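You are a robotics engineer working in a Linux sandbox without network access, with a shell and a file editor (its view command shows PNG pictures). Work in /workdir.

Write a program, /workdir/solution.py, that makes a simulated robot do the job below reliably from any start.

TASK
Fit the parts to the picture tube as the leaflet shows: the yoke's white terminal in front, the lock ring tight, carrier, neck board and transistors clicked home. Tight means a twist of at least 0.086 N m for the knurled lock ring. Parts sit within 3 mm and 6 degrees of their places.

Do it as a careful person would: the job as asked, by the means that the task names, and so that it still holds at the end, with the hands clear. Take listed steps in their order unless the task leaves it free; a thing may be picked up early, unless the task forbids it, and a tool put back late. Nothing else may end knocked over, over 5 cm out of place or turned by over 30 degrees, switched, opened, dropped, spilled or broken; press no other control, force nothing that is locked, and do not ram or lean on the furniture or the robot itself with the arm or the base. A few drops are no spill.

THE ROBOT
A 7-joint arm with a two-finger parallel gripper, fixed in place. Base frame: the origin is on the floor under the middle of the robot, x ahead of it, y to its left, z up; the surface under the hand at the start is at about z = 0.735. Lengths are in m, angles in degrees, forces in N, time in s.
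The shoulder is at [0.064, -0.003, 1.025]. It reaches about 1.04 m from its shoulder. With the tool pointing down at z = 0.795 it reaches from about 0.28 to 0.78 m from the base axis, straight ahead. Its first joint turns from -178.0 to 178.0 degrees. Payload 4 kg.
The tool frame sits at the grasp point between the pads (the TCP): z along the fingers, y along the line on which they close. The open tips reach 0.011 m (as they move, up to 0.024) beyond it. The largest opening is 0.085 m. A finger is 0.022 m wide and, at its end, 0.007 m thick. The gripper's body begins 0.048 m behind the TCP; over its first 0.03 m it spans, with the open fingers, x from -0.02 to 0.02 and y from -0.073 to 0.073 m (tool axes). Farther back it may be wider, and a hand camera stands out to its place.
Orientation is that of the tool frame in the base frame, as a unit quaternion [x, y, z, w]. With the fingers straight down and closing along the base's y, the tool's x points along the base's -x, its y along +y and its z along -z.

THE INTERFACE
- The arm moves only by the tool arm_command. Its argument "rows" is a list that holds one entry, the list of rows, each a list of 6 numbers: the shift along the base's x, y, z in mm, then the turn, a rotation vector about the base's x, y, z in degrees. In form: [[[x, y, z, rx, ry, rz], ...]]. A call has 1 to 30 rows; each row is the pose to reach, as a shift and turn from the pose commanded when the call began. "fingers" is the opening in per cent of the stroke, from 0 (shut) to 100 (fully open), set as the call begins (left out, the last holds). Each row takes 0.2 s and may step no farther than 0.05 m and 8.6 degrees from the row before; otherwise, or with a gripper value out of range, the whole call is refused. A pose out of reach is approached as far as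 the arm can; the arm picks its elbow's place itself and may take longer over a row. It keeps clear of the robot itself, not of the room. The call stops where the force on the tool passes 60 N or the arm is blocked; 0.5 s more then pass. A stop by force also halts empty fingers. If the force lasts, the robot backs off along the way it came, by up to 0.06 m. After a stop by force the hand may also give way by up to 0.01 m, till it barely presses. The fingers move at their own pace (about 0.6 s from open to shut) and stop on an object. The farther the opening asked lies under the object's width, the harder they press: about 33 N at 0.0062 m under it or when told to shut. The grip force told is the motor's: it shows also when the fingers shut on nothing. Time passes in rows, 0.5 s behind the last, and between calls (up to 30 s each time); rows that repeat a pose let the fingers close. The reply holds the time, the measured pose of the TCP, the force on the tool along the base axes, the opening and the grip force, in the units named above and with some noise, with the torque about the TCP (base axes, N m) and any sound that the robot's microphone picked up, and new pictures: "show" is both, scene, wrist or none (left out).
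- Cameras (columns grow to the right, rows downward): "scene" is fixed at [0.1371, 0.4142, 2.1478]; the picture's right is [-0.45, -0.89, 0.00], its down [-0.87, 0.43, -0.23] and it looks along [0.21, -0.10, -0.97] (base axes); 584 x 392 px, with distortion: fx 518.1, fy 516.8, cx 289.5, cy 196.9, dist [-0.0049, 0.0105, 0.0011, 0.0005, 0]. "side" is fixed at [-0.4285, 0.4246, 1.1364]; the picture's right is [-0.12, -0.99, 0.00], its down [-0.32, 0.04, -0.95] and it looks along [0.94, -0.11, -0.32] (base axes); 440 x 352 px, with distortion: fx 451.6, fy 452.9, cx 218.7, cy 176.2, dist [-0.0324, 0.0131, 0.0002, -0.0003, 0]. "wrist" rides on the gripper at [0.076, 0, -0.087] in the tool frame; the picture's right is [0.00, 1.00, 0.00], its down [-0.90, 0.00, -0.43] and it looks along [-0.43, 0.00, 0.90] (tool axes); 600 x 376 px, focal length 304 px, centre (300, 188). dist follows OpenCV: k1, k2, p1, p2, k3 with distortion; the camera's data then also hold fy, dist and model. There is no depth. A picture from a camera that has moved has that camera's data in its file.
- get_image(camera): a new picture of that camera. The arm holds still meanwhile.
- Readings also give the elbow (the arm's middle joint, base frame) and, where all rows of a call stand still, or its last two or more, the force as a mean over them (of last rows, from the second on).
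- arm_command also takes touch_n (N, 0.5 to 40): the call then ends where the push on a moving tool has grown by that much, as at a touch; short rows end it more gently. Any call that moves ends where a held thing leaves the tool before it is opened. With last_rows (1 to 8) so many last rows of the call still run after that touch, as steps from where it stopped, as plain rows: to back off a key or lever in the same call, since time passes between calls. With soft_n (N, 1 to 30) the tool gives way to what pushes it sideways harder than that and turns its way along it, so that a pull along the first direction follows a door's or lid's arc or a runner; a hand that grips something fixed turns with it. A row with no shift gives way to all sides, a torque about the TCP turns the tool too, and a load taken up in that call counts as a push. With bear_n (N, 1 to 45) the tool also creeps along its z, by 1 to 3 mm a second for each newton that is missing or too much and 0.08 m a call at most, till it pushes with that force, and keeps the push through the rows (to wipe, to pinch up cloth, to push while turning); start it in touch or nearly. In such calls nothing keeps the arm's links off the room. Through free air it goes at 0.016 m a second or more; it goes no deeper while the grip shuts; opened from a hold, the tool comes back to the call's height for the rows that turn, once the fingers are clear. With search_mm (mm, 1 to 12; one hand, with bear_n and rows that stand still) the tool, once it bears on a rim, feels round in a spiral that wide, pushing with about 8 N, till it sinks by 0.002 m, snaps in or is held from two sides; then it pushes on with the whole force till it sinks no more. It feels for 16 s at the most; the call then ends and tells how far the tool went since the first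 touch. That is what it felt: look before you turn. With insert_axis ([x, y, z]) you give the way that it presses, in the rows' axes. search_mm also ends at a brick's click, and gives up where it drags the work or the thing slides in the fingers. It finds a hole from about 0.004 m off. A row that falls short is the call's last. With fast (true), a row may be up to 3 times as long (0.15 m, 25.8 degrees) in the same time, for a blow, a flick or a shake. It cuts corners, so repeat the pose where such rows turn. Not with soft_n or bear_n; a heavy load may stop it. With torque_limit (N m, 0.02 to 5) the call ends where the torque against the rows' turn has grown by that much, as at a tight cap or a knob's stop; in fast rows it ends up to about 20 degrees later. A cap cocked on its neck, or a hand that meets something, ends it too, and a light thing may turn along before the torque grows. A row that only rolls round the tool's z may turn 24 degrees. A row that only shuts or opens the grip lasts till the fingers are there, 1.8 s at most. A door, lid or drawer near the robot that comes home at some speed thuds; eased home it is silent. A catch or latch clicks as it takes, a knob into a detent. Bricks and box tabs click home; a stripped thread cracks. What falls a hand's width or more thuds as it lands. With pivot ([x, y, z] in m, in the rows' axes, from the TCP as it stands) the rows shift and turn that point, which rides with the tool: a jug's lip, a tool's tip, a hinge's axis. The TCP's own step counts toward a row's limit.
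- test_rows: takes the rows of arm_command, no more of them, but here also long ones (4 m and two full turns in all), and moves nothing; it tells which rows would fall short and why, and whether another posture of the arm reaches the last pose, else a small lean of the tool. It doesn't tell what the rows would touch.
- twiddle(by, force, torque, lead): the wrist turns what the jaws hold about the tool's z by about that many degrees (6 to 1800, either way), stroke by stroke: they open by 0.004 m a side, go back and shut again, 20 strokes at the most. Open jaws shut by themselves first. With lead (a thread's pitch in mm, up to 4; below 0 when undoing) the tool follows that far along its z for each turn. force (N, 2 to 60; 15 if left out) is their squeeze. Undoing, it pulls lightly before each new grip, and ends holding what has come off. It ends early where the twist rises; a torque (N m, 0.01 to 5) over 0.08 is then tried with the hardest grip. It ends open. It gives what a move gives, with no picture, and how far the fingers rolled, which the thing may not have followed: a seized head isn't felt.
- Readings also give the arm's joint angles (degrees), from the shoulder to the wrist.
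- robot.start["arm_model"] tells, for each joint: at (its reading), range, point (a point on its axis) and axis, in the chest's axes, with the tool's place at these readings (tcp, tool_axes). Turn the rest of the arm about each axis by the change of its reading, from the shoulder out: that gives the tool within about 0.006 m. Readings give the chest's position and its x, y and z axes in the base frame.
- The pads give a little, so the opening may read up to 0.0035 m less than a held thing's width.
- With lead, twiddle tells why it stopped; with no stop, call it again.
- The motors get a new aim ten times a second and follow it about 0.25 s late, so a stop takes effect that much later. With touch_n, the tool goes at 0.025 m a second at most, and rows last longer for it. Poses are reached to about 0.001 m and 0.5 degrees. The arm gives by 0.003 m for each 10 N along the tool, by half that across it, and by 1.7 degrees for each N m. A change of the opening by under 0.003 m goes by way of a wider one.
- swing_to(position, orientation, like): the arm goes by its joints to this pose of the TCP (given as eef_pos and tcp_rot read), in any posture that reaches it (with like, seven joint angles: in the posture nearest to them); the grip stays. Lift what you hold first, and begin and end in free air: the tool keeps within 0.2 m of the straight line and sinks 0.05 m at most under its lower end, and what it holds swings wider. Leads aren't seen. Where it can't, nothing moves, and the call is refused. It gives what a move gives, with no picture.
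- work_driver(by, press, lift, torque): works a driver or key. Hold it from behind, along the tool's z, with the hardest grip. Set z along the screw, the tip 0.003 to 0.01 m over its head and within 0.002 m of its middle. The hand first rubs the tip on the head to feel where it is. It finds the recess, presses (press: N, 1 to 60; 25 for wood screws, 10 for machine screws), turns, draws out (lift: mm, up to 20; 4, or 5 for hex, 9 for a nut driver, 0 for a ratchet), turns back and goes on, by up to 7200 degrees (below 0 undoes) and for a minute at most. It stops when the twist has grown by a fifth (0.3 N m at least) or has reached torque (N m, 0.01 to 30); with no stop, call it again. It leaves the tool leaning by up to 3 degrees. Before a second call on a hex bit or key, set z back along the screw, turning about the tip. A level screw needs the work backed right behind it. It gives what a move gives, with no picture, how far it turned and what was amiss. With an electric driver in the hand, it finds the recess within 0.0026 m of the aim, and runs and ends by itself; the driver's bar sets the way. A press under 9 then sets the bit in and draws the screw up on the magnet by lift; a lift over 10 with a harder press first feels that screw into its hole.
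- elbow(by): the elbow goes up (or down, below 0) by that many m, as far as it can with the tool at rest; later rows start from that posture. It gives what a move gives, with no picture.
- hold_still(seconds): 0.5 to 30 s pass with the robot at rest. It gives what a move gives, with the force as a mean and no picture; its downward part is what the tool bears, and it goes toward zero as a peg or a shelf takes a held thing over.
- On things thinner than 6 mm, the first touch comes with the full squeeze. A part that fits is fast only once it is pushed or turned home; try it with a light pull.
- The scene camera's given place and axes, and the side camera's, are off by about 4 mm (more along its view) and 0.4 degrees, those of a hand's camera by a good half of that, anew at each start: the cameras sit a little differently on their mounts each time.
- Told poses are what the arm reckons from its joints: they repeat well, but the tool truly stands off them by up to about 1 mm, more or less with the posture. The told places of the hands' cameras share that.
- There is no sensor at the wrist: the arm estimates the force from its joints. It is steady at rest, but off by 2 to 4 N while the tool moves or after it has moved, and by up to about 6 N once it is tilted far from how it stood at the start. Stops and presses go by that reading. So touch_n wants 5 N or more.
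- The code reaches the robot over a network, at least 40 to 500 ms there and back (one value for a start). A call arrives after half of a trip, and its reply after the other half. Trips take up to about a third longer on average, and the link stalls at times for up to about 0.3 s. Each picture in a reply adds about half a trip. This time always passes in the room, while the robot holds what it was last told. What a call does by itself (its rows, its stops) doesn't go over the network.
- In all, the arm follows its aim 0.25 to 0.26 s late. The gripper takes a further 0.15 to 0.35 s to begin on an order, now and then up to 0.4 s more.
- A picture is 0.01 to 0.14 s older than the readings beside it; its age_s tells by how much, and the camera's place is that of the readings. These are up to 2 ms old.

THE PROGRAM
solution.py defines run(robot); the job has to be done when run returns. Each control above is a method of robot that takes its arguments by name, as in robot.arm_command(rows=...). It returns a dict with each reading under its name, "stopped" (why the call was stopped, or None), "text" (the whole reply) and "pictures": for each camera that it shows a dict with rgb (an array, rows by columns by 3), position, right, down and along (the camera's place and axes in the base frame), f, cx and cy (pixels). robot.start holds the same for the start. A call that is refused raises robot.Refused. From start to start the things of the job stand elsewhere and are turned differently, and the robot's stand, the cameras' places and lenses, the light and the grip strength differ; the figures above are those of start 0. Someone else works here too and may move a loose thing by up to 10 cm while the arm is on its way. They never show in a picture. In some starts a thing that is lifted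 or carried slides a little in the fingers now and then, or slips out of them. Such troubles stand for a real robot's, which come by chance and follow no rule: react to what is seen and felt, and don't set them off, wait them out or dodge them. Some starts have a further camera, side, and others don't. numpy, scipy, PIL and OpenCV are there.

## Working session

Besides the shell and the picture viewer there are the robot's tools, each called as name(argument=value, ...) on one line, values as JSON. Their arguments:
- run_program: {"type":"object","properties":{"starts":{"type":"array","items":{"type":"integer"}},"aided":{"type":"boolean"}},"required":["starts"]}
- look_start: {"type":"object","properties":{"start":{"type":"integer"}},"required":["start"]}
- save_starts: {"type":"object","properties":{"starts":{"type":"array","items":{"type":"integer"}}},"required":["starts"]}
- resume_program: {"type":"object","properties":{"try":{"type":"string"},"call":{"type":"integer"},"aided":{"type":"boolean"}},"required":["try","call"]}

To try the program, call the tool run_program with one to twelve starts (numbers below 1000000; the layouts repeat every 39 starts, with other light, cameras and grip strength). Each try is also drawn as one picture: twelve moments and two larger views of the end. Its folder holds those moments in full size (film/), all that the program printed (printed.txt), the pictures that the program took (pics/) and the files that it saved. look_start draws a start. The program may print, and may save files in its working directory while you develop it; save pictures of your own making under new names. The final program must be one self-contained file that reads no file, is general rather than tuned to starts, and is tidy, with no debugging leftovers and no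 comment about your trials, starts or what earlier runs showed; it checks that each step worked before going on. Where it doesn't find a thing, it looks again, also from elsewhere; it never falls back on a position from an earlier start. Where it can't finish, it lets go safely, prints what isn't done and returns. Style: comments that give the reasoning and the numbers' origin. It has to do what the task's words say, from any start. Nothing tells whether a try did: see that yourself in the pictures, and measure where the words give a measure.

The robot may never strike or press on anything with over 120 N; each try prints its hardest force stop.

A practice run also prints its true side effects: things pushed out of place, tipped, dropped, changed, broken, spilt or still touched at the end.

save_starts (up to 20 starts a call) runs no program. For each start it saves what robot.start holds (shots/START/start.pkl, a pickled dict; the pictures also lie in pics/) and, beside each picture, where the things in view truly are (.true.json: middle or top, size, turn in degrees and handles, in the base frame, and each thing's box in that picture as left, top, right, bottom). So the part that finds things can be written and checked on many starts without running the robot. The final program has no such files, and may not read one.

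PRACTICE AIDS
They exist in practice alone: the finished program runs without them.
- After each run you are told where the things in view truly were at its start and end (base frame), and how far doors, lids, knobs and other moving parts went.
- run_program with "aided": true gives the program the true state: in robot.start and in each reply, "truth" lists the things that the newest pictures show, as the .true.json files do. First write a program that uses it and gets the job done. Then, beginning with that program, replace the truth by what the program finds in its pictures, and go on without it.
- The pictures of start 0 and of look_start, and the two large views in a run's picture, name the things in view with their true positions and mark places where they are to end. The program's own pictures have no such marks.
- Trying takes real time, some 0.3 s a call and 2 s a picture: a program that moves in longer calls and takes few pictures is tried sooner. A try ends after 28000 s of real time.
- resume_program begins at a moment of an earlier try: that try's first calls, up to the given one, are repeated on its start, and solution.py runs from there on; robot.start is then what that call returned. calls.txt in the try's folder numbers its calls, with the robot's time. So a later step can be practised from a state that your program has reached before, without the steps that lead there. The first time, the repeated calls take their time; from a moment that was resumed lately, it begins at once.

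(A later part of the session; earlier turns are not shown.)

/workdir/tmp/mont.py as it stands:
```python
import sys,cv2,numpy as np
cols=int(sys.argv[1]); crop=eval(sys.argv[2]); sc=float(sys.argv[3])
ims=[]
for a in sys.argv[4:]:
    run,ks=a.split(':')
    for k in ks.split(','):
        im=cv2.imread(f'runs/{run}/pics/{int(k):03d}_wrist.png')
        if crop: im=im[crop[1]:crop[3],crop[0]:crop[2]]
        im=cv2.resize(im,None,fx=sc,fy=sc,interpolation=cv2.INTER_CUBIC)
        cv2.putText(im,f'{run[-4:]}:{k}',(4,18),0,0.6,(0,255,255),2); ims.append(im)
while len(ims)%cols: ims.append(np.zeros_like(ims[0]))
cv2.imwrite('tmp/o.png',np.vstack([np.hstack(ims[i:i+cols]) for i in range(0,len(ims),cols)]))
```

View /workdir/tmp/o.png

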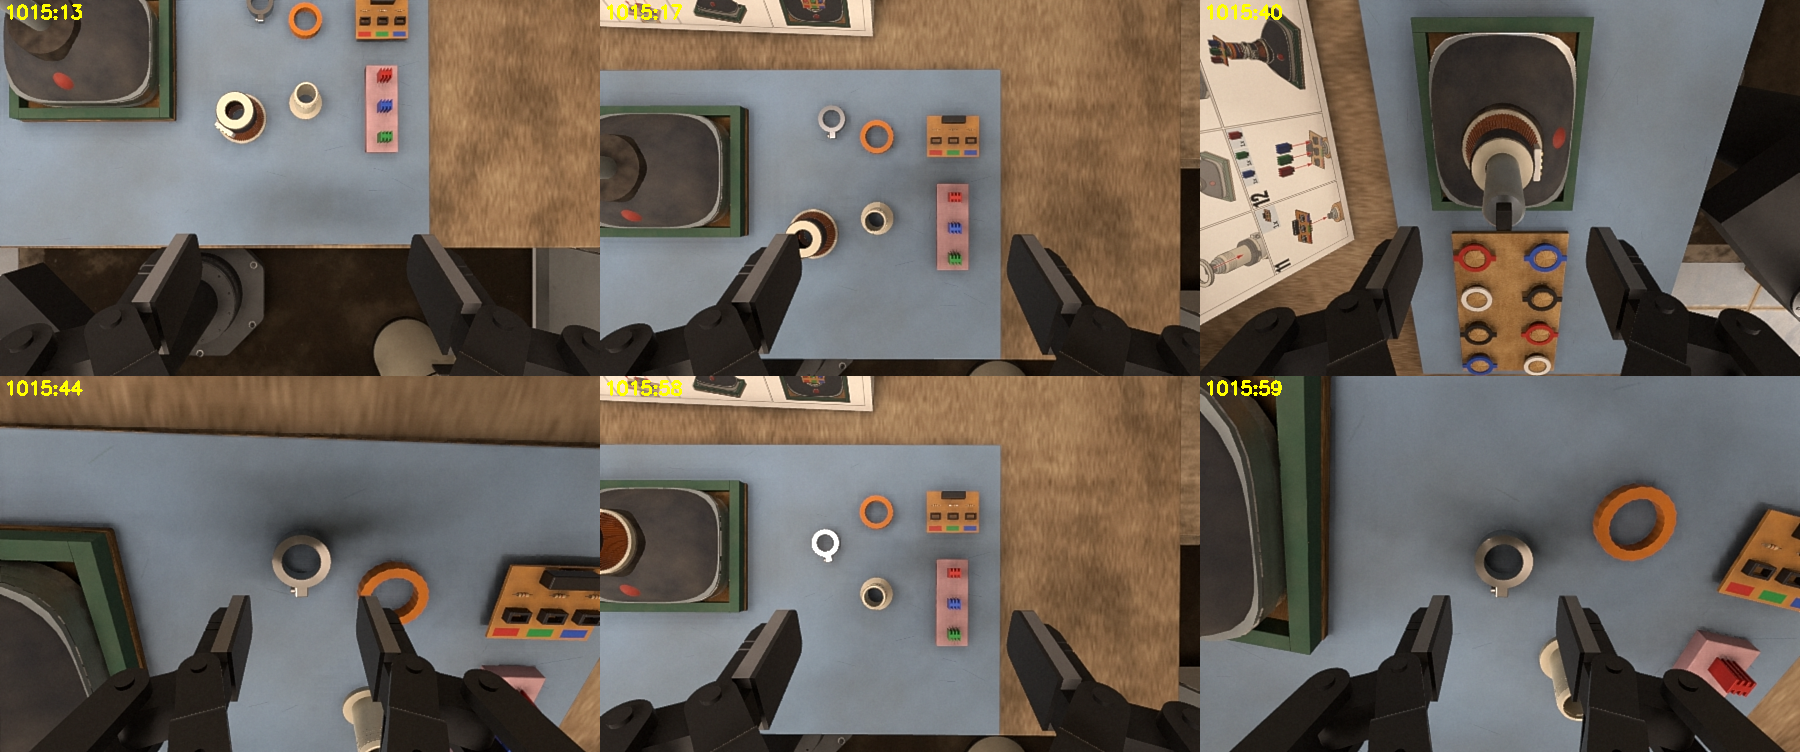

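run_program(starts=[1025,1026,1027,1028,1029,1030,1031,1032,1033,1034,1035,1036])

```text
start 1025: the program ran to its end; ended at 843 s after 307 calls; force stops 0; side effects: none; picture: runs/059_start1025/film.png
truly, at the start (base frame, m): picture tube middle [0.465, 0.382, 0.848], turned -45.0 degrees; deflection yoke middle [0.539, 0.194, 0.769], turned -80.0 degrees; yoke clamp middle [0.576, -0.012, 0.751], turned 45.0 degrees; black magnet ring middle [0.27, 0.626, 0.765], turned -45.0 degrees; black magnet ring middle [0.256, 0.512, 0.765], turned -45.0 degrees; white spacer ring middle [0.157, 0.611, 0.765], turned -45.0 degrees; red magnet ring middle [0.369, 0.527, 0.765], turned -45.0 degrees; red magnet ring middle [0.207, 0.562, 0.765], turned -45.0 degrees; white spacer ring middle [0.32, 0.576, 0.765], turned -45.0 degrees; blue magnet ring middle [0.306, 0.463, 0.765], turned -45.0 degrees; blue magnet ring middle [0.221, 0.675, 0.765], turned -45.0 degrees; ring carrier middle [0.612, 0.15, 0.767], turned -45.0 degrees; knurled lock ring middle [0.686, 0.224, 0.751], turned -45.0 degrees; neck board middle [0.755, 0.156, 0.757], turned -45.0 degrees; red gun transistor middle [0.701, 0.101, 0.765], turned -45.0 degrees; green gun transistor middle [0.647, 0.047, 0.765], turned -45.0 degrees
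truly, at the end (base frame, m): picture tube middle [0.465, 0.382, 0.848], turned -45.0 degrees; deflection yoke middle [0.465, 0.382, 0.861], turned -45.0 degrees; yoke clamp middle [0.467, 0.379, 0.889], turned -45.0 degrees; black magnet ring middle [0.465, 0.381, 0.9], turned -45.0 degrees; black magnet ring middle [0.465, 0.381, 0.903], turned -45.0 degrees; white spacer ring middle [0.465, 0.381, 0.906], turned -45.0 degrees; red magnet ring middle [0.465, 0.381, 0.912], turned -45.0 degrees; red magnet ring middle [0.465, 0.381, 0.909], turned -45.0 degrees; white spacer ring middle [0.465, 0.381, 0.915], turned -45.0 degrees; blue magnet ring middle [0.465, 0.381, 0.918], turned -45.0 degrees; blue magnet ring middle [0.465, 0.382, 0.921], turned -46.0 degrees; ring carrier middle [0.465, 0.382, 0.915], turned -45.0 degrees; knurled lock ring middle [0.465, 0.382, 0.927], turned -56.0 degrees; neck board middle [0.465, 0.382, 0.953], turned -45.0 degrees; red gun transistor middle [0.446, 0.393, 0.968], turned -45.0 degrees; green gun transistor middle [0.461, 0.378, 0.968], turned -44.0 degrees

start 1026: the program ran to its end; ended at 832 s after 311 calls; force stops 0; side effects: none; picture: runs/059_start1026/film.png
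truly, at the start (base frame, m): picture tube middle [0.443, 0.415, 0.848], turned -45.0 degrees; deflection yoke middle [0.518, 0.228, 0.769], turned -80.0 degrees; yoke clamp middle [0.607, 0.018, 0.751], turned 107.0 degrees; black magnet ring middle [0.249, 0.659, 0.765], turned -45.0 degrees; black magnet ring middle [0.235, 0.546, 0.765], turned -45.0 degrees; white spacer ring middle [0.136, 0.645, 0.765], turned -45.0 degrees; red magnet ring middle [0.348, 0.56, 0.765], turned -45.0 degrees; red magnet ring middle [0.185, 0.595, 0.765], turned -45.0 degrees; white spacer ring middle [0.298, 0.61, 0.765], turned -45.0 degrees; blue magnet ring middle [0.284, 0.496, 0.765], turned -45.0 degrees; blue magnet ring middle [0.199, 0.709, 0.765], turned -45.0 degrees; ring carrier middle [0.59, 0.183, 0.767], turned -45.0 degrees; knurled lock ring middle [0.653, 0.249, 0.751], turned 45.0 degrees; neck board middle [0.733, 0.189, 0.757], turned -45.0 degrees; red gun transistor middle [0.679, 0.134, 0.765], turned -45.0 degrees; green gun transistor middle [0.625, 0.081, 0.765], turned -45.0 degrees
truly, at the end (base frame, m): picture tube middle [0.444, 0.415, 0.848], turned -45.0 degrees; deflection yoke middle [0.443, 0.416, 0.861], turned -44.0 degrees; yoke clamp middle [0.446, 0.413, 0.889], turned -46.0 degrees; black magnet ring middle [0.444, 0.415, 0.9], turned -45.0 degrees; black magnet ring middle [0.443, 0.415, 0.903], turned -46.0 degrees; white spacer ring middle [0.443, 0.416, 0.906], turned -45.0 degrees; red magnet ring middle [0.444, 0.415, 0.912], turned -45.0 degrees; red magnet ring middle [0.444, 0.415, 0.909], turned -45.0 degrees; white spacer ring middle [0.443, 0.415, 0.915], turned -46.0 degrees; blue magnet ring middle [0.443,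 0.415, 0.921], turned -46.0 degrees; blue magnet ring middle [0.443, 0.415, 0.918], turned -46.0 degrees; ring carrier middle [0.444, 0.415, 0.915], turned -45.0 degrees; knurled lock ring middle [0.444, 0.415, 0.927], turned 32.0 degrees; neck board middle [0.444, 0.415, 0.953], turned -45.0 degrees; red gun transistor middle [0.424, 0.426, 0.968], turned -45.0 degrees; green gun transistor middle [0.44, 0.411, 0.968], turned -45.0 degrees

start 1027: the program ran to its end; ended at 870 s after 316 calls; force stops 0; side effects: none; picture: runs/059_start1027/film.png
truly, at the start (base frame, m): picture tube middle [0.514, 0.345, 0.848], turned -45.0 degrees; deflection yoke middle [0.588, 0.157, 0.769], turned -80.0 degrees; yoke clamp middle [0.684, 0.311, 0.751], turned 51.0 degrees; black magnet ring middle [0.319, 0.588, 0.765], turned -45.0 degrees; black magnet ring middle [0.305, 0.475, 0.765], turned -45.0 degrees; white spacer ring middle [0.206, 0.574, 0.765], turned -45.0 degrees; red magnet ring middle [0.418, 0.489, 0.765], turned -45.0 degrees; red magnet ring middle [0.256, 0.525, 0.765], turned -45.0 degrees; white spacer ring middle [0.369, 0.539, 0.765], turned -45.0 degrees; blue magnet ring middle [0.355, 0.426, 0.765], turned -45.0 degrees; blue magnet ring middle [0.27, 0.638, 0.765], turned -45.0 degrees; ring carrier middle [0.661, 0.113, 0.767], turned -45.0 degrees; knurled lock ring middle [0.728, 0.18, 0.751], turned -112.0 degrees; neck board middle [0.804, 0.118, 0.757], turned -45.0 degrees; red gun transistor middle [0.75, 0.064, 0.765], turned -45.0 degrees; green gun transistor middle [0.696, 0.01, 0.765], turned -45.0 degrees
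truly, at the end (base frame, m): picture tube middle [0.514, 0.344, 0.848], turned -45.0 degrees; deflection yoke middle [0.514, 0.345, 0.861], turned -45.0 degrees; yoke clamp middle [0.516, 0.342, 0.889], turned -45.0 degrees; black magnet ring middle [0.513, 0.345, 0.9], turned -45.0 degrees; black magnet ring middle [0.513, 0.345, 0.903], turned -45.0 degrees; white spacer ring middle [0.514, 0.345, 0.906], turned -45.0 degrees; red magnet ring middle [0.514, 0.345, 0.909], turned -45.0 degrees; red magnet ring middle [0.514, 0.345, 0.912], turned -45.0 degrees; white spacer ring middle [0.514, 0.345, 0.915], turned -45.0 degrees; blue magnet ring middle [0.514, 0.345, 0.921], turned -45.0 degrees; blue magnet ring middle [0.514, 0.345, 0.918], turned -46.0 degrees; ring carrier middle [0.514, 0.344, 0.915], turned -45.0 degrees; knurled lock ring middle [0.514, 0.344, 0.927], turned -131.0 degrees; neck board middle [0.514, 0.344, 0.953], turned -45.0 degrees; red gun transistor middle [0.494, 0.356, 0.968], turned -45.0 degrees; green gun transistor middle [0.51, 0.34, 0.968], turned -45.0 degrees

start 1028: the program ran to its end; ended at 942 s after 319 calls; force stops 0; side effects: none; picture: runs/059_start1028/film.png
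truly, at the start (base frame, m): picture tube middle [0.553, 0.364, 0.848], turned -45.0 degrees; deflection yoke middle [0.628, 0.177, 0.769], turned -80.0 degrees; yoke clamp middle [0.759, 0.288, 0.751], turned -169.0 degrees; black magnet ring middle [0.358, 0.607, 0.765], turned -45.0 degrees; black magnet ring middle [0.344, 0.494, 0.765], turned -45.0 degrees; white spacer ring middle [0.244, 0.593, 0.765], turned -45.0 degrees; red magnet ring middle [0.457, 0.509, 0.765], turned -45.0 degrees; red magnet ring middle [0.294, 0.543, 0.765], turned -45.0 degrees; white spacer ring middle [0.407, 0.558, 0.765], turned -45.0 degrees; blue magnet ring middle [0.394, 0.445, 0.765], turned -45.0 degrees; blue magnet ring middle [0.308, 0.657, 0.765], turned -45.0 degrees; ring carrier middle [0.701, 0.133, 0.767], turned -45.0 degrees; knurled lock ring middle [0.775, 0.207, 0.751], turned -45.0 degrees; neck board middle [0.844, 0.139, 0.757], turned -45.0 degrees; red gun transistor middle [0.79, 0.084, 0.765], turned -45.0 degrees; green gun transistor middle [0.736, 0.03, 0.765], turned -45.0 degrees
truly, at the end (base frame, m): picture tube middle [0.553, 0.364, 0.848], turned -45.0 degrees; deflection yoke middle [0.554, 0.364, 0.861], turned -44.0 degrees; yoke clamp middle [0.556, 0.362, 0.889], turned -45.0 degrees; black magnet ring middle [0.553, 0.364, 0.9], turned -44.0 degrees; black magnet ring middle [0.554, 0.364, 0.903], turned -44.0 degrees; white spacer ring middle [0.553, 0.364, 0.906], turned -28.0 degrees; red magnet ring middle [0.554, 0.364, 0.909], turned -45.0 degrees; white spacer ring middle [0.554, 0.364, 0.915], turned -45.0 degrees; blue magnet ring middle [0.554, 0.365, 0.921], turned -45.0 degrees; blue magnet ring middle [0.554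, 0.365, 0.918], turned -46.0 degrees; ring carrier middle [0.553, 0.364, 0.915], turned -44.0 degrees; knurled lock ring middle [0.553, 0.364, 0.927], turned -61.0 degrees; neck board middle [0.553, 0.364, 0.953], turned -45.0 degrees; red gun transistor middle [0.534, 0.376, 0.968], turned -46.0 degrees; green gun transistor middle [0.549, 0.36, 0.968], turned -45.0 degrees; blue gun transistor middle [0.565, 0.344, 0.968], turned -45.0 degrees
yoke: stopped in row 6: the held thing left the tool; the commanded pose is now the measured one

start 1029: the program ran to its end; ended at 948 s after 336 calls; force stops 0; side effects: none; picture: runs/059_start1029/film.png
truly, at the start (base frame, m): picture tube middle [0.531, 0.391, 0.848], turned -45.0 degrees; deflection yoke middle [0.604, 0.204, 0.769], turned -80.0 degrees; yoke clamp middle [0.914, 0.08, 0.74], turned 49.0 degrees; black magnet ring middle [0.338, 0.637, 0.765], turned -45.0 degrees; black magnet ring middle [0.323, 0.523, 0.765], turned -45.0 degrees; white spacer ring middle [0.224, 0.623, 0.765], turned -45.0 degrees; red magnet ring middle [0.436, 0.537, 0.765], turned -45.0 degrees; red magnet ring middle [0.274, 0.573, 0.765], turned -45.0 degrees; white spacer ring middle [0.387, 0.587, 0.765], turned -45.0 degrees; blue magnet ring middle [0.372, 0.474, 0.765], turned -45.0 degrees; blue magnet ring middle [0.288, 0.686, 0.765], turned -45.0 degrees; ring carrier middle [0.676, 0.159, 0.767], turned -45.0 degrees; knurled lock ring middle [0.777, 0.232, 0.751], turned -178.0 degrees; neck board middle [0.819, 0.163, 0.757], turned -45.0 degrees; red gun transistor middle [0.764, 0.109, 0.765], turned -45.0 degrees; green gun transistor middle [0.71, 0.056, 0.765], turned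 -45.0 degrees
truly, at the end (base frame, m): picture tube middle [0.531, 0.392, 0.848], turned -45.0 degrees; deflection yoke middle [0.531, 0.391, 0.861], turned -45.0 degrees; yoke clamp middle [0.534, 0.389, 0.889], turned -46.0 degrees; black magnet ring middle [0.531, 0.392, 0.9], turned -46.0 degrees; black magnet ring middle [0.531, 0.392, 0.903], turned -46.0 degrees; white spacer ring middle [0.531, 0.392, 0.906], turned -46.0 degrees; red magnet ring middle [0.531, 0.392, 0.912], turned -45.0 degrees; red magnet ring middle [0.531, 0.392, 0.909], turned -46.0 degrees; white spacer ring middle [0.531, 0.392, 0.915], turned -45.0 degrees; blue magnet ring middle [0.531, 0.392, 0.921], turned -45.0 degrees; blue magnet ring middle [0.531, 0.392, 0.918], turned -43.0 degrees; ring carrier middle [0.531, 0.392, 0.915], turned -45.0 degrees; knurled lock ring middle [0.531, 0.392, 0.927], turned 172.0 degrees; neck board middle [0.531, 0.392, 0.953], turned -46.0 degrees; red gun transistor middle [0.511, 0.403, 0.968], turned -45.0 degrees; green gun transistor middle [0.526, 0.388, 0.968], turned -46.0 degrees
clamp: it needs a new grip

start 1030: the program ran to its end; ended at 930 s after 342 calls; force stops 0; side effects: none; picture: runs/059_start1030/film.png
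truly, at the start (base frame, m): picture tube middle [0.549, 0.38, 0.848], turned -45.0 degrees; deflection yoke middle [0.624, 0.193, 0.769], turned -80.0 degrees; yoke clamp middle [0.805, 0.011, 0.747], turned -37.0 degrees; black magnet ring middle [0.355, 0.624, 0.765], turned -45.0 degrees; black magnet ring middle [0.341, 0.511, 0.765], turned -45.0 degrees; white spacer ring middle [0.242, 0.61, 0.765], turned -45.0 degrees; red magnet ring middle [0.454, 0.525, 0.765], turned -45.0 degrees; red magnet ring middle [0.291, 0.56, 0.765], turned -45.0 degrees; white spacer ring middle [0.404, 0.574, 0.765], turned -45.0 degrees; blue magnet ring middle [0.39, 0.461, 0.765], turned -45.0 degrees; blue magnet ring middle [0.305, 0.673, 0.765], turned -45.0 degrees; ring carrier middle [0.696, 0.148, 0.767], turned -45.0 degrees; knurled lock ring middle [0.786, 0.234, 0.751], turned 107.0 degrees; neck board middle [0.839, 0.154, 0.757], turned -45.0 degrees; red gun transistor middle [0.785, 0.099, 0.765], turned -45.0 degrees; green gun transistor middle [0.731, 0.046, 0.765], turned -45.0 degrees
truly, at the end (base frame, m): picture tube middle [0.549, 0.38, 0.848], turned -45.0 degrees; deflection yoke middle [0.55, 0.38, 0.861], turned -45.0 degrees; yoke clamp middle [0.553, 0.378, 0.889], turned -45.0 degrees; black magnet ring middle [0.549, 0.38, 0.9], turned -45.0 degrees; black magnet ring middle [0.549, 0.38, 0.903], turned -45.0 degrees; white spacer ring middle [0.549, 0.38, 0.906], turned -46.0 degrees; red magnet ring middle [0.549, 0.38, 0.912], turned -45.0 degrees; red magnet ring middle [0.549, 0.38, 0.909], turned -46.0 degrees; white spacer ring middle [0.549, 0.38, 0.915], turned -44.0 degrees; blue magnet ring middle [0.549, 0.38, 0.921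], turned -45.0 degrees; blue magnet ring middle [0.549, 0.38, 0.918], turned -45.0 degrees; ring carrier middle [0.549, 0.38, 0.915], turned -45.0 degrees; knurled lock ring middle [0.549, 0.38, 0.927], turned 95.0 degrees; neck board middle [0.549, 0.38, 0.953], turned -45.0 degrees; red gun transistor middle [0.53, 0.391, 0.968], turned -45.0 degrees; green gun transistor middle [0.545, 0.376, 0.968], turned -44.0 degrees
clamp: it needs a new grip

start 1031: the program ran to its end; ended at 952 s after 305 calls; force stops 0; side effects: none; picture: runs/059_start1031/film.png
truly, at the start (base frame, m): picture tube middle [0.523, 0.395, 0.848], turned -44.0 degrees; deflection yoke middle [0.6, 0.209, 0.769], turned -79.0 degrees; yoke clamp middle [0.705, 0.343, 0.751], turned 99.0 degrees; black magnet ring middle [0.326, 0.637, 0.765], turned -44.0 degrees; black magnet ring middle [0.313, 0.524, 0.765], turned -44.0 degrees; white spacer ring middle [0.213, 0.621, 0.765], turned -44.0 degrees; red magnet ring middle [0.426, 0.539, 0.765], turned -44.0 degrees; red magnet ring middle [0.263, 0.572, 0.765], turned -44.0 degrees; white spacer ring middle [0.376, 0.588, 0.765], turned -44.0 degrees; blue magnet ring middle [0.363, 0.475, 0.765], turned -44.0 degrees; blue magnet ring middle [0.276, 0.686, 0.765], turned -44.0 degrees; ring carrier middle [0.673, 0.165, 0.767], turned -44.0 degrees; knurled lock ring middle [0.747, 0.24, 0.751], turned -44.0 degrees; neck board middle [0.823, 0.168, 0.757], turned 85.0 degrees; red gun transistor middle [0.762, 0.118, 0.765], turned -44.0 degrees; green gun transistor middle [0.709, 0.063, 0.765], turned -44.0 degrees
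truly, at the end (base frame, m): picture tube middle [0.524, 0.395, 0.848], turned -44.0 degrees; deflection yoke middle [0.523, 0.395, 0.861], turned -44.0 degrees; yoke clamp middle [0.527, 0.393, 0.889], turned -48.0 degrees; black magnet ring middle [0.524, 0.396, 0.9], turned -44.0 degrees; black magnet ring middle [0.524, 0.396, 0.903], turned -44.0 degrees; white spacer ring middle [0.524, 0.395, 0.906], turned -45.0 degrees; red magnet ring middle [0.524, 0.395, 0.912], turned -43.0 degrees; red magnet ring middle [0.524, 0.395, 0.909], turned -45.0 degrees; white spacer ring middle [0.523, 0.395, 0.915], turned -44.0 degrees; blue magnet ring middle [0.524, 0.395, 0.921], turned -44.0 degrees; blue magnet ring middle [0.523, 0.395, 0.918], turned -44.0 degrees; ring carrier middle [0.524, 0.395, 0.915], turned -44.0 degrees; knurled lock ring middle [0.524, 0.395, 0.927], turned -55.0 degrees; neck board middle [0.524, 0.395, 0.953], turned -44.0 degrees; red gun transistor middle [0.504, 0.406, 0.968], turned -45.0 degrees; green gun transistor middle [0.519, 0.391, 0.968], turned -44.0 degrees
neck board: it needs a new grip

start 1032: the program ran to its end; ended at 938 s after 324 calls; force stops 0; side effects: none; picture: runs/059_start1032/film.png
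truly, at the start (base frame, m): picture tube middle [0.534, 0.381, 0.848], turned -45.0 degrees; deflection yoke middle [0.609, 0.194, 0.769], turned -80.0 degrees; yoke clamp middle [0.686, 0.329, 0.751], turned 18.0 degrees; black magnet ring middle [0.339, 0.624, 0.765], turned -45.0 degrees; black magnet ring middle [0.325, 0.511, 0.765], turned -45.0 degrees; white spacer ring middle [0.225, 0.61, 0.765], turned -45.0 degrees; red magnet ring middle [0.438, 0.526, 0.765], turned -45.0 degrees; red magnet ring middle [0.275, 0.56, 0.765], turned -45.0 degrees; white spacer ring middle [0.388, 0.575, 0.765], turned -45.0 degrees; blue magnet ring middle [0.375, 0.462, 0.765], turned -45.0 degrees; blue magnet ring middle [0.289, 0.674, 0.765], turned -45.0 degrees; ring carrier middle [0.682, 0.15, 0.767], turned -45.0 degrees; knurled lock ring middle [0.756, 0.225, 0.751], turned -45.0 degrees; neck board middle [0.844, 0.156, 0.757], turned -21.0 degrees; red gun transistor middle [0.771, 0.102, 0.765], turned -45.0 degrees; green gun transistor middle [0.718, 0.048, 0.765], turned -45.0 degrees
truly, at the end (base frame, m): picture tube middle [0.534, 0.381, 0.848], turned -45.0 degrees; deflection yoke middle [0.534, 0.381, 0.861], turned -45.0 degrees; yoke clamp middle [0.537, 0.378, 0.889], turned -45.0 degrees; black magnet ring middle [0.535, 0.381, 0.9], turned -44.0 degrees; black magnet ring middle [0.535, 0.381, 0.903], turned -44.0 degrees; white spacer ring middle [0.535, 0.381, 0.915], turned -45.0 degrees; red magnet ring middle [0.534, 0.382, 0.912], turned -45.0 degrees; red magnet ring middle [0.534, 0.382, 0.909], turned -45.0 degrees; white spacer ring middle [0.534, 0.381, 0.906], turned -45.0 degrees; blue magnet ring middle [0.535,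 0.382, 0.921], turned -45.0 degrees; blue magnet ring middle [0.535, 0.381, 0.918], turned -45.0 degrees; ring carrier middle [0.534, 0.381, 0.915], turned -38.0 degrees; knurled lock ring middle [0.534, 0.381, 0.927], turned -65.0 degrees; neck board middle [0.534, 0.381, 0.953], turned -45.0 degrees; red gun transistor middle [0.515, 0.392, 0.968], turned -45.0 degrees; green gun transistor middle [0.53, 0.377, 0.968], turned -45.0 degrees

start 1033: the program ran to its end; ended at 859 s after 314 calls; force stops 0; side effects: none; picture: runs/059_start1033/film.png
truly, at the start (base frame, m): picture tube middle [0.543, 0.383, 0.848], turned -45.0 degrees; deflection yoke middle [0.618, 0.196, 0.769], turned -80.0 degrees; yoke clamp middle [0.882, 0.204, 0.751], turned -180.0 degrees; black magnet ring middle [0.348, 0.626, 0.765], turned -45.0 degrees; black magnet ring middle [0.334, 0.513, 0.765], turned -45.0 degrees; white spacer ring middle [0.235, 0.612, 0.765], turned -45.0 degrees; red magnet ring middle [0.447, 0.528, 0.765], turned -45.0 degrees; red magnet ring middle [0.285, 0.563, 0.765], turned -45.0 degrees; white spacer ring middle [0.398, 0.577, 0.765], turned -45.0 degrees; blue magnet ring middle [0.384, 0.464, 0.765], turned -45.0 degrees; blue magnet ring middle [0.298, 0.676, 0.765], turned -45.0 degrees; ring carrier middle [0.691, 0.151, 0.767], turned -45.0 degrees; knurled lock ring middle [0.765, 0.226, 0.751], turned -45.0 degrees; neck board middle [0.833, 0.157, 0.757], turned -45.0 degrees; red gun transistor middle [0.779, 0.103, 0.765], turned -45.0 degrees; green gun transistor middle [0.726, 0.049, 0.765], turned -45.0 degrees
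truly, at the end (base frame, m): picture tube middle [0.543, 0.383, 0.848], turned -45.0 degrees; deflection yoke middle [0.543, 0.383, 0.861], turned -45.0 degrees; yoke clamp middle [0.546, 0.38, 0.889], turned -45.0 degrees; black magnet ring middle [0.544, 0.383, 0.9], turned -45.0 degrees; black magnet ring middle [0.544, 0.383, 0.903], turned -45.0 degrees; white spacer ring middle [0.544, 0.383, 0.906], turned -45.0 degrees; red magnet ring middle [0.543, 0.384, 0.912], turned -46.0 degrees; red magnet ring middle [0.544, 0.383, 0.909], turned -45.0 degrees; white spacer ring middle [0.543, 0.384, 0.915], turned -46.0 degrees; blue magnet ring middle [0.544, 0.383, 0.921], turned -45.0 degrees; blue magnet ring middle [0.543, 0.383, 0.918], turned -46.0 degrees; ring carrier middle [0.543, 0.383, 0.915], turned -45.0 degrees; knurled lock ring middle [0.543, 0.383, 0.927], turned -57.0 degrees; neck board middle [0.543, 0.383, 0.953], turned -45.0 degrees; red gun transistor middle [0.524, 0.394, 0.968], turned -45.0 degrees; green gun transistor middle [0.539, 0.379, 0.968], turned -45.0 degrees
clamp: it needs a new grip

start 1034: the program ran to its end; ended at 894 s after 322 calls; force stops 0; side effects: none; picture: runs/059_start1034/film.png
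truly, at the start (base frame, m): picture tube middle [0.437, 0.339, 0.848], turned -45.0 degrees; deflection yoke middle [0.51, 0.151, 0.769], turned -80.0 degrees; yoke clamp middle [0.599, 0.279, 0.751], turned -136.0 degrees; black magnet ring middle [0.243, 0.583, 0.765], turned -45.0 degrees; black magnet ring middle [0.228, 0.47, 0.765], turned -45.0 degrees; white spacer ring middle [0.13, 0.569, 0.765], turned -45.0 degrees; red magnet ring middle [0.342, 0.484, 0.765], turned -45.0 degrees; red magnet ring middle [0.179, 0.52, 0.765], turned -45.0 degrees; white spacer ring middle [0.292, 0.534, 0.765], turned -45.0 degrees; blue magnet ring middle [0.278, 0.42, 0.765], turned -45.0 degrees; blue magnet ring middle [0.194, 0.633, 0.765], turned -45.0 degrees; ring carrier middle [0.583, 0.106, 0.767], turned -45.0 degrees; knurled lock ring middle [0.657, 0.18, 0.751], turned -45.0 degrees; neck board middle [0.75, 0.117, 0.757], turned 65.0 degrees; red gun transistor middle [0.671, 0.057, 0.765], turned -45.0 degrees; green gun transistor middle [0.617, 0.004, 0.765], turned -45.0 degrees
truly, at the end (base frame, m): picture tube middle [0.437, 0.339, 0.848], turned -45.0 degrees; deflection yoke middle [0.437, 0.34, 0.861], turned -45.0 degrees; yoke clamp middle [0.44, 0.337, 0.889], turned -46.0 degrees; black magnet ring middle [0.437, 0.339, 0.9], turned -46.0 degrees; black magnet ring middle [0.437, 0.339, 0.903], turned -46.0 degrees; white spacer ring middle [0.437, 0.339, 0.906], turned -46.0 degrees; red magnet ring middle [0.437, 0.339, 0.912], turned -45.0 degrees; red magnet ring middle [0.436, 0.34, 0.909], turned -45.0 degrees; white spacer ring middle [0.437, 0.338, 0.915], turned -45.0 degrees; blue magnet ring middle [0.437, 0.338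, 0.921], turned -44.0 degrees; blue magnet ring middle [0.437, 0.339, 0.918], turned -44.0 degrees; ring carrier middle [0.437, 0.339, 0.915], turned -46.0 degrees; knurled lock ring middle [0.437, 0.339, 0.927], turned -56.0 degrees; neck board middle [0.437, 0.339, 0.953], turned -45.0 degrees; red gun transistor middle [0.417, 0.35, 0.968], turned -45.0 degrees; green gun transistor middle [0.433, 0.335, 0.968], turned -44.0 degrees

start 1035: the program ran to its end; ended at 888 s after 319 calls; force stops 0; side effects: none; picture: runs/059_start1035/film.png
truly, at the start (base frame, m): picture tube middle [0.514, 0.345, 0.848], turned -45.0 degrees; deflection yoke middle [0.588, 0.157, 0.769], turned -80.0 degrees; yoke clamp middle [0.805, 0.034, 0.751], turned 119.0 degrees; black magnet ring middle [0.319, 0.588, 0.765], turned -45.0 degrees; black magnet ring middle [0.305, 0.475, 0.765], turned -45.0 degrees; white spacer ring middle [0.206, 0.574, 0.765], turned -45.0 degrees; red magnet ring middle [0.418, 0.489, 0.765], turned -45.0 degrees; red magnet ring middle [0.256, 0.525, 0.765], turned -45.0 degrees; white spacer ring middle [0.369, 0.539, 0.765], turned -45.0 degrees; blue magnet ring middle [0.355, 0.426, 0.765], turned -45.0 degrees; blue magnet ring middle [0.27, 0.638, 0.765], turned -45.0 degrees; ring carrier middle [0.661, 0.113, 0.767], turned -45.0 degrees; knurled lock ring middle [0.745, 0.194, 0.751], turned -150.0 degrees; neck board middle [0.804, 0.118, 0.757], turned -45.0 degrees; red gun transistor middle [0.75, 0.064, 0.765], turned -45.0 degrees; green gun transistor middle [0.696, 0.01, 0.765], turned -45.0 degrees
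truly, at the end (base frame, m): picture tube middle [0.514, 0.345, 0.848], turned -45.0 degrees; deflection yoke middle [0.514, 0.345, 0.861], turned -44.0 degrees; yoke clamp middle [0.516, 0.342, 0.889], turned -45.0 degrees; black magnet ring middle [0.514, 0.345, 0.9], turned -45.0 degrees; black magnet ring middle [0.514, 0.345, 0.903], turned -46.0 degrees; white spacer ring middle [0.514, 0.345, 0.906], turned -45.0 degrees; red magnet ring middle [0.514, 0.344, 0.912], turned -47.0 degrees; red magnet ring middle [0.514, 0.345, 0.909], turned -44.0 degrees; white spacer ring middle [0.514, 0.345, 0.915], turned -45.0 degrees; blue magnet ring middle [0.514, 0.345, 0.921], turned -46.0 degrees; blue magnet ring middle [0.514, 0.345, 0.918], turned -45.0 degrees; ring carrier middle [0.514, 0.345, 0.915], turned -45.0 degrees; knurled lock ring middle [0.514, 0.345, 0.927], turned -162.0 degrees; neck board middle [0.514, 0.345, 0.953], turned -45.0 degrees; red gun transistor middle [0.494, 0.356, 0.968], turned -44.0 degrees; green gun transistor middle [0.51, 0.341, 0.968], turned -44.0 degrees

start 1036: the program ran to its end; ended at 910 s after 297 calls; force stops 0; side effects: none; picture: runs/059_start1036/film.png
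truly, at the start (base frame, m): picture tube middle [0.479, 0.451, 0.848], turned -45.0 degrees; deflection yoke middle [0.553, 0.263, 0.769], turned -80.0 degrees; yoke clamp middle [0.68, 0.371, 0.751], turned -152.0 degrees; black magnet ring middle [0.284, 0.694, 0.765], turned -45.0 degrees; black magnet ring middle [0.27, 0.581, 0.765], turned -45.0 degrees; white spacer ring middle [0.171, 0.68, 0.765], turned -45.0 degrees; red magnet ring middle [0.383, 0.596, 0.765], turned -45.0 degrees; red magnet ring middle [0.22, 0.631, 0.765], turned -45.0 degrees; white spacer ring middle [0.333, 0.645, 0.765], turned -45.0 degrees; blue magnet ring middle [0.319, 0.532, 0.765], turned -45.0 degrees; blue magnet ring middle [0.234, 0.744, 0.765], turned -45.0 degrees; ring carrier middle [0.626, 0.219, 0.767], turned -45.0 degrees; knurled lock ring middle [0.7, 0.293, 0.751], turned -45.0 degrees; neck board middle [0.769, 0.224, 0.757], turned -45.0 degrees; red gun transistor middle [0.714, 0.17, 0.765], turned -45.0 degrees; green gun transistor middle [0.66, 0.116, 0.765], turned -45.0 degrees
truly, at the end (base frame, m): picture tube middle [0.479, 0.451, 0.848], turned -45.0 degrees; deflection yoke middle [0.479, 0.451, 0.861], turned -45.0 degrees; yoke clamp middle [0.481, 0.448, 0.889], turned -45.0 degrees; black magnet ring middle [0.479, 0.45, 0.9], turned -46.0 degrees; black magnet ring middle [0.479, 0.45, 0.903], turned -46.0 degrees; white spacer ring middle [0.479, 0.45, 0.906], turned -46.0 degrees; red magnet ring middle [0.479, 0.45, 0.912], turned -46.0 degrees; red magnet ring middle [0.479, 0.45, 0.909], turned -46.0 degrees; white spacer ring middle [0.479, 0.451, 0.915], turned -44.0 degrees; blue magnet ring middle [0.479, 0.451, 0.921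], turned -45.0 degrees; blue magnet ring middle [0.479, 0.451, 0.918], turned -45.0 degrees; ring carrier middle [0.479, 0.451, 0.915], turned -45.0 degrees; knurled lock ring middle [0.479, 0.451, 0.927], turned -57.0 degrees; neck board middle [0.479, 0.451, 0.953], turned -45.0 degrees; red gun transistor middle [0.459, 0.462, 0.968], turned -45.0 degrees; green gun transistor middle [0.474, 0.447, 0.968], turned -44.0 degrees
```

```bash
cd /workdir && cmp solution.py tmp/final_058.py && echo same; args=""; for d in runs/059_*; do k=$(ls $d/pics/*_wrist.png | tail -1 | xargs basename | cut -c1-3); args="$args $(basename $d):$((10#$k))"; echo "$d twiddles $(grep -ci twiddle $d/calls.txt) $(cat $d/printed.txt | tr '\n' '|')"; done; ./py tmp/mont.py 4 "(170,60,430,290)" 1.8 $args; cp tmp/o.png tmp/end059.png
ks(){ ls runs/059_start$1/pics/*_wrist.png | xargs -n1 basename | cut -c1-3 | sed -n "$2p" | sed 's/^0*//' | paste -sd,; }
./py tmp/mont.py 4 None 0.78 059_start1028:$(ks 1028 9,20); cp tmp/o.png tmp/a1028.png
```

```text
same
runs/059_start1025 twiddles 7 
runs/059_start1026 twiddles 7 
runs/059_start1027 twiddles 7 
runs/059_start1028 twiddles 7 yoke: stopped in row 6: the held thing left the tool; the commanded pose is now the measured one|
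runs/059_start1029 twiddles 7 clamp: it needs a new grip|
runs/059_start1030 twiddles 7 clamp: it needs a new grip|
runs/059_start1031 twiddles 7 neck board: it needs a new grip|
runs/059_start1032 twiddles 7 
runs/059_start1033 twiddles 7 clamp: it needs a new grip|
runs/059_start1034 twiddles 7 
runs/059_start1035 twiddles 7 
runs/059_start1036 twiddles 7 
```

View /workdir/tmp/end059.png

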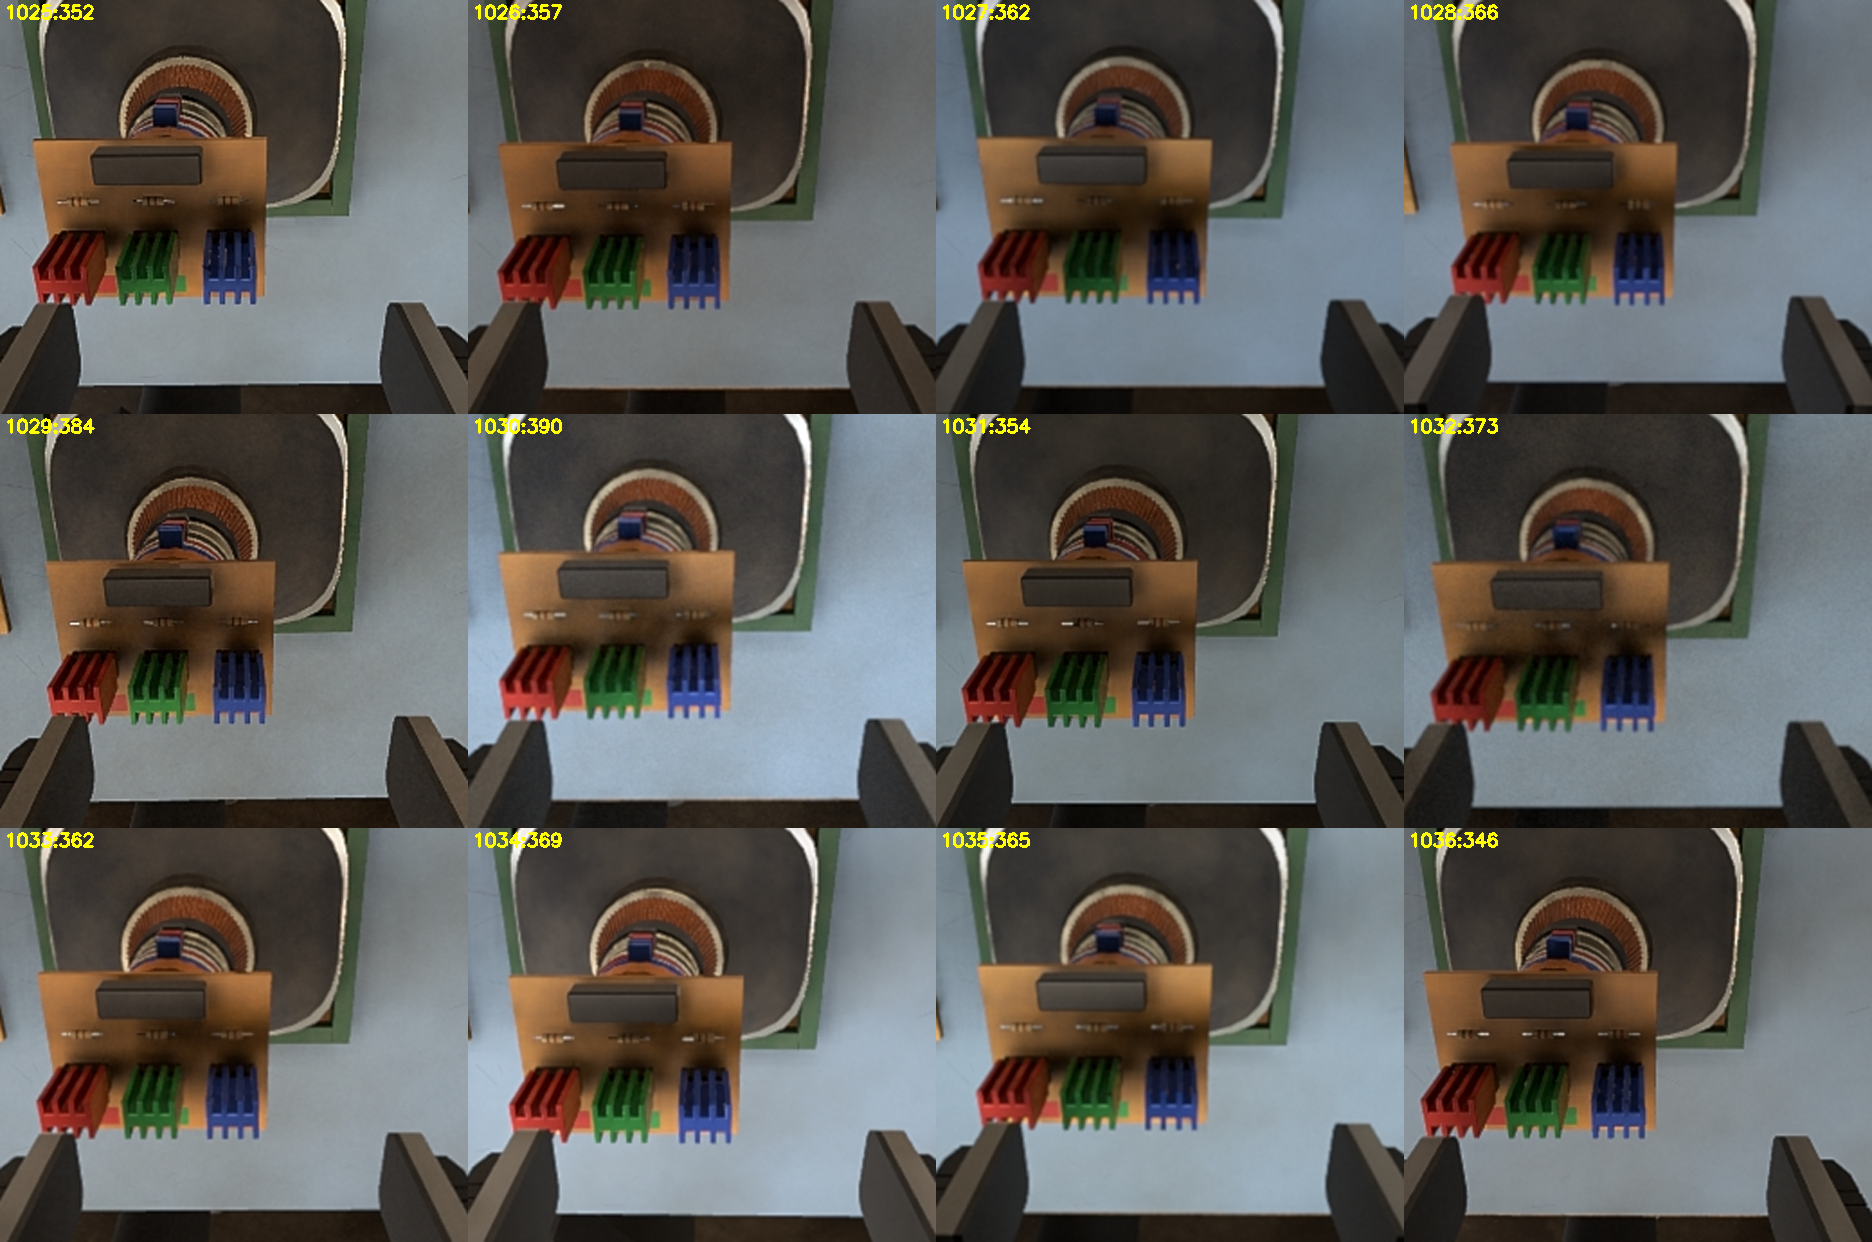

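View /workdir/tmp/a1028.png

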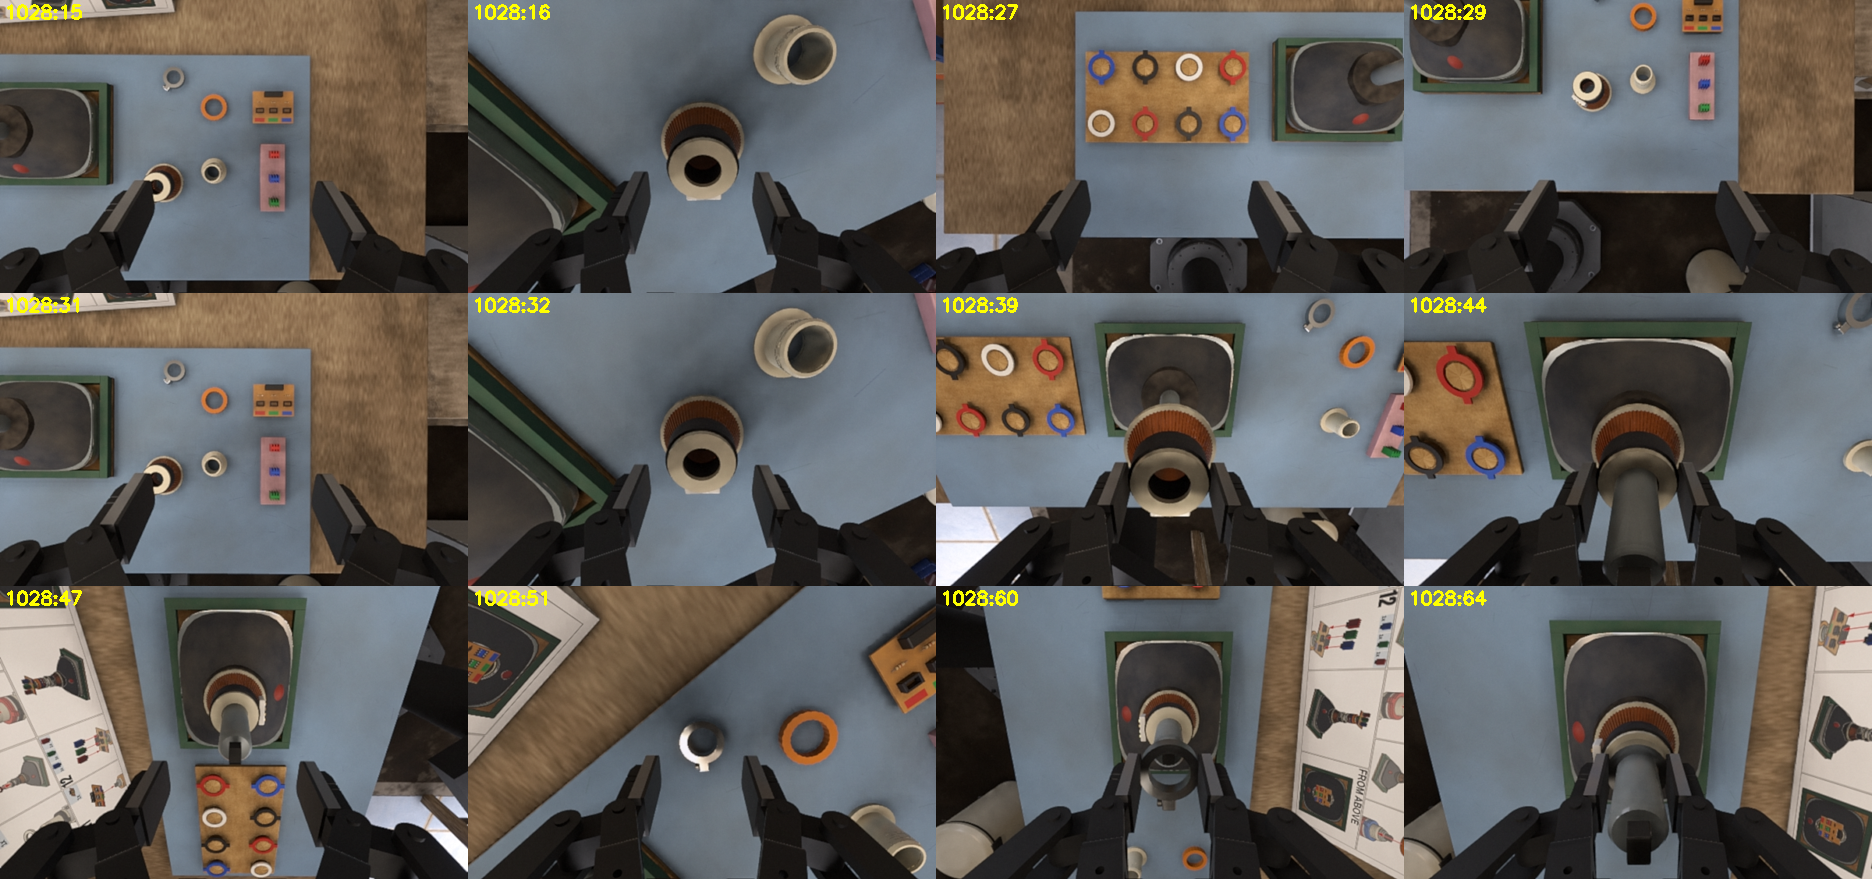

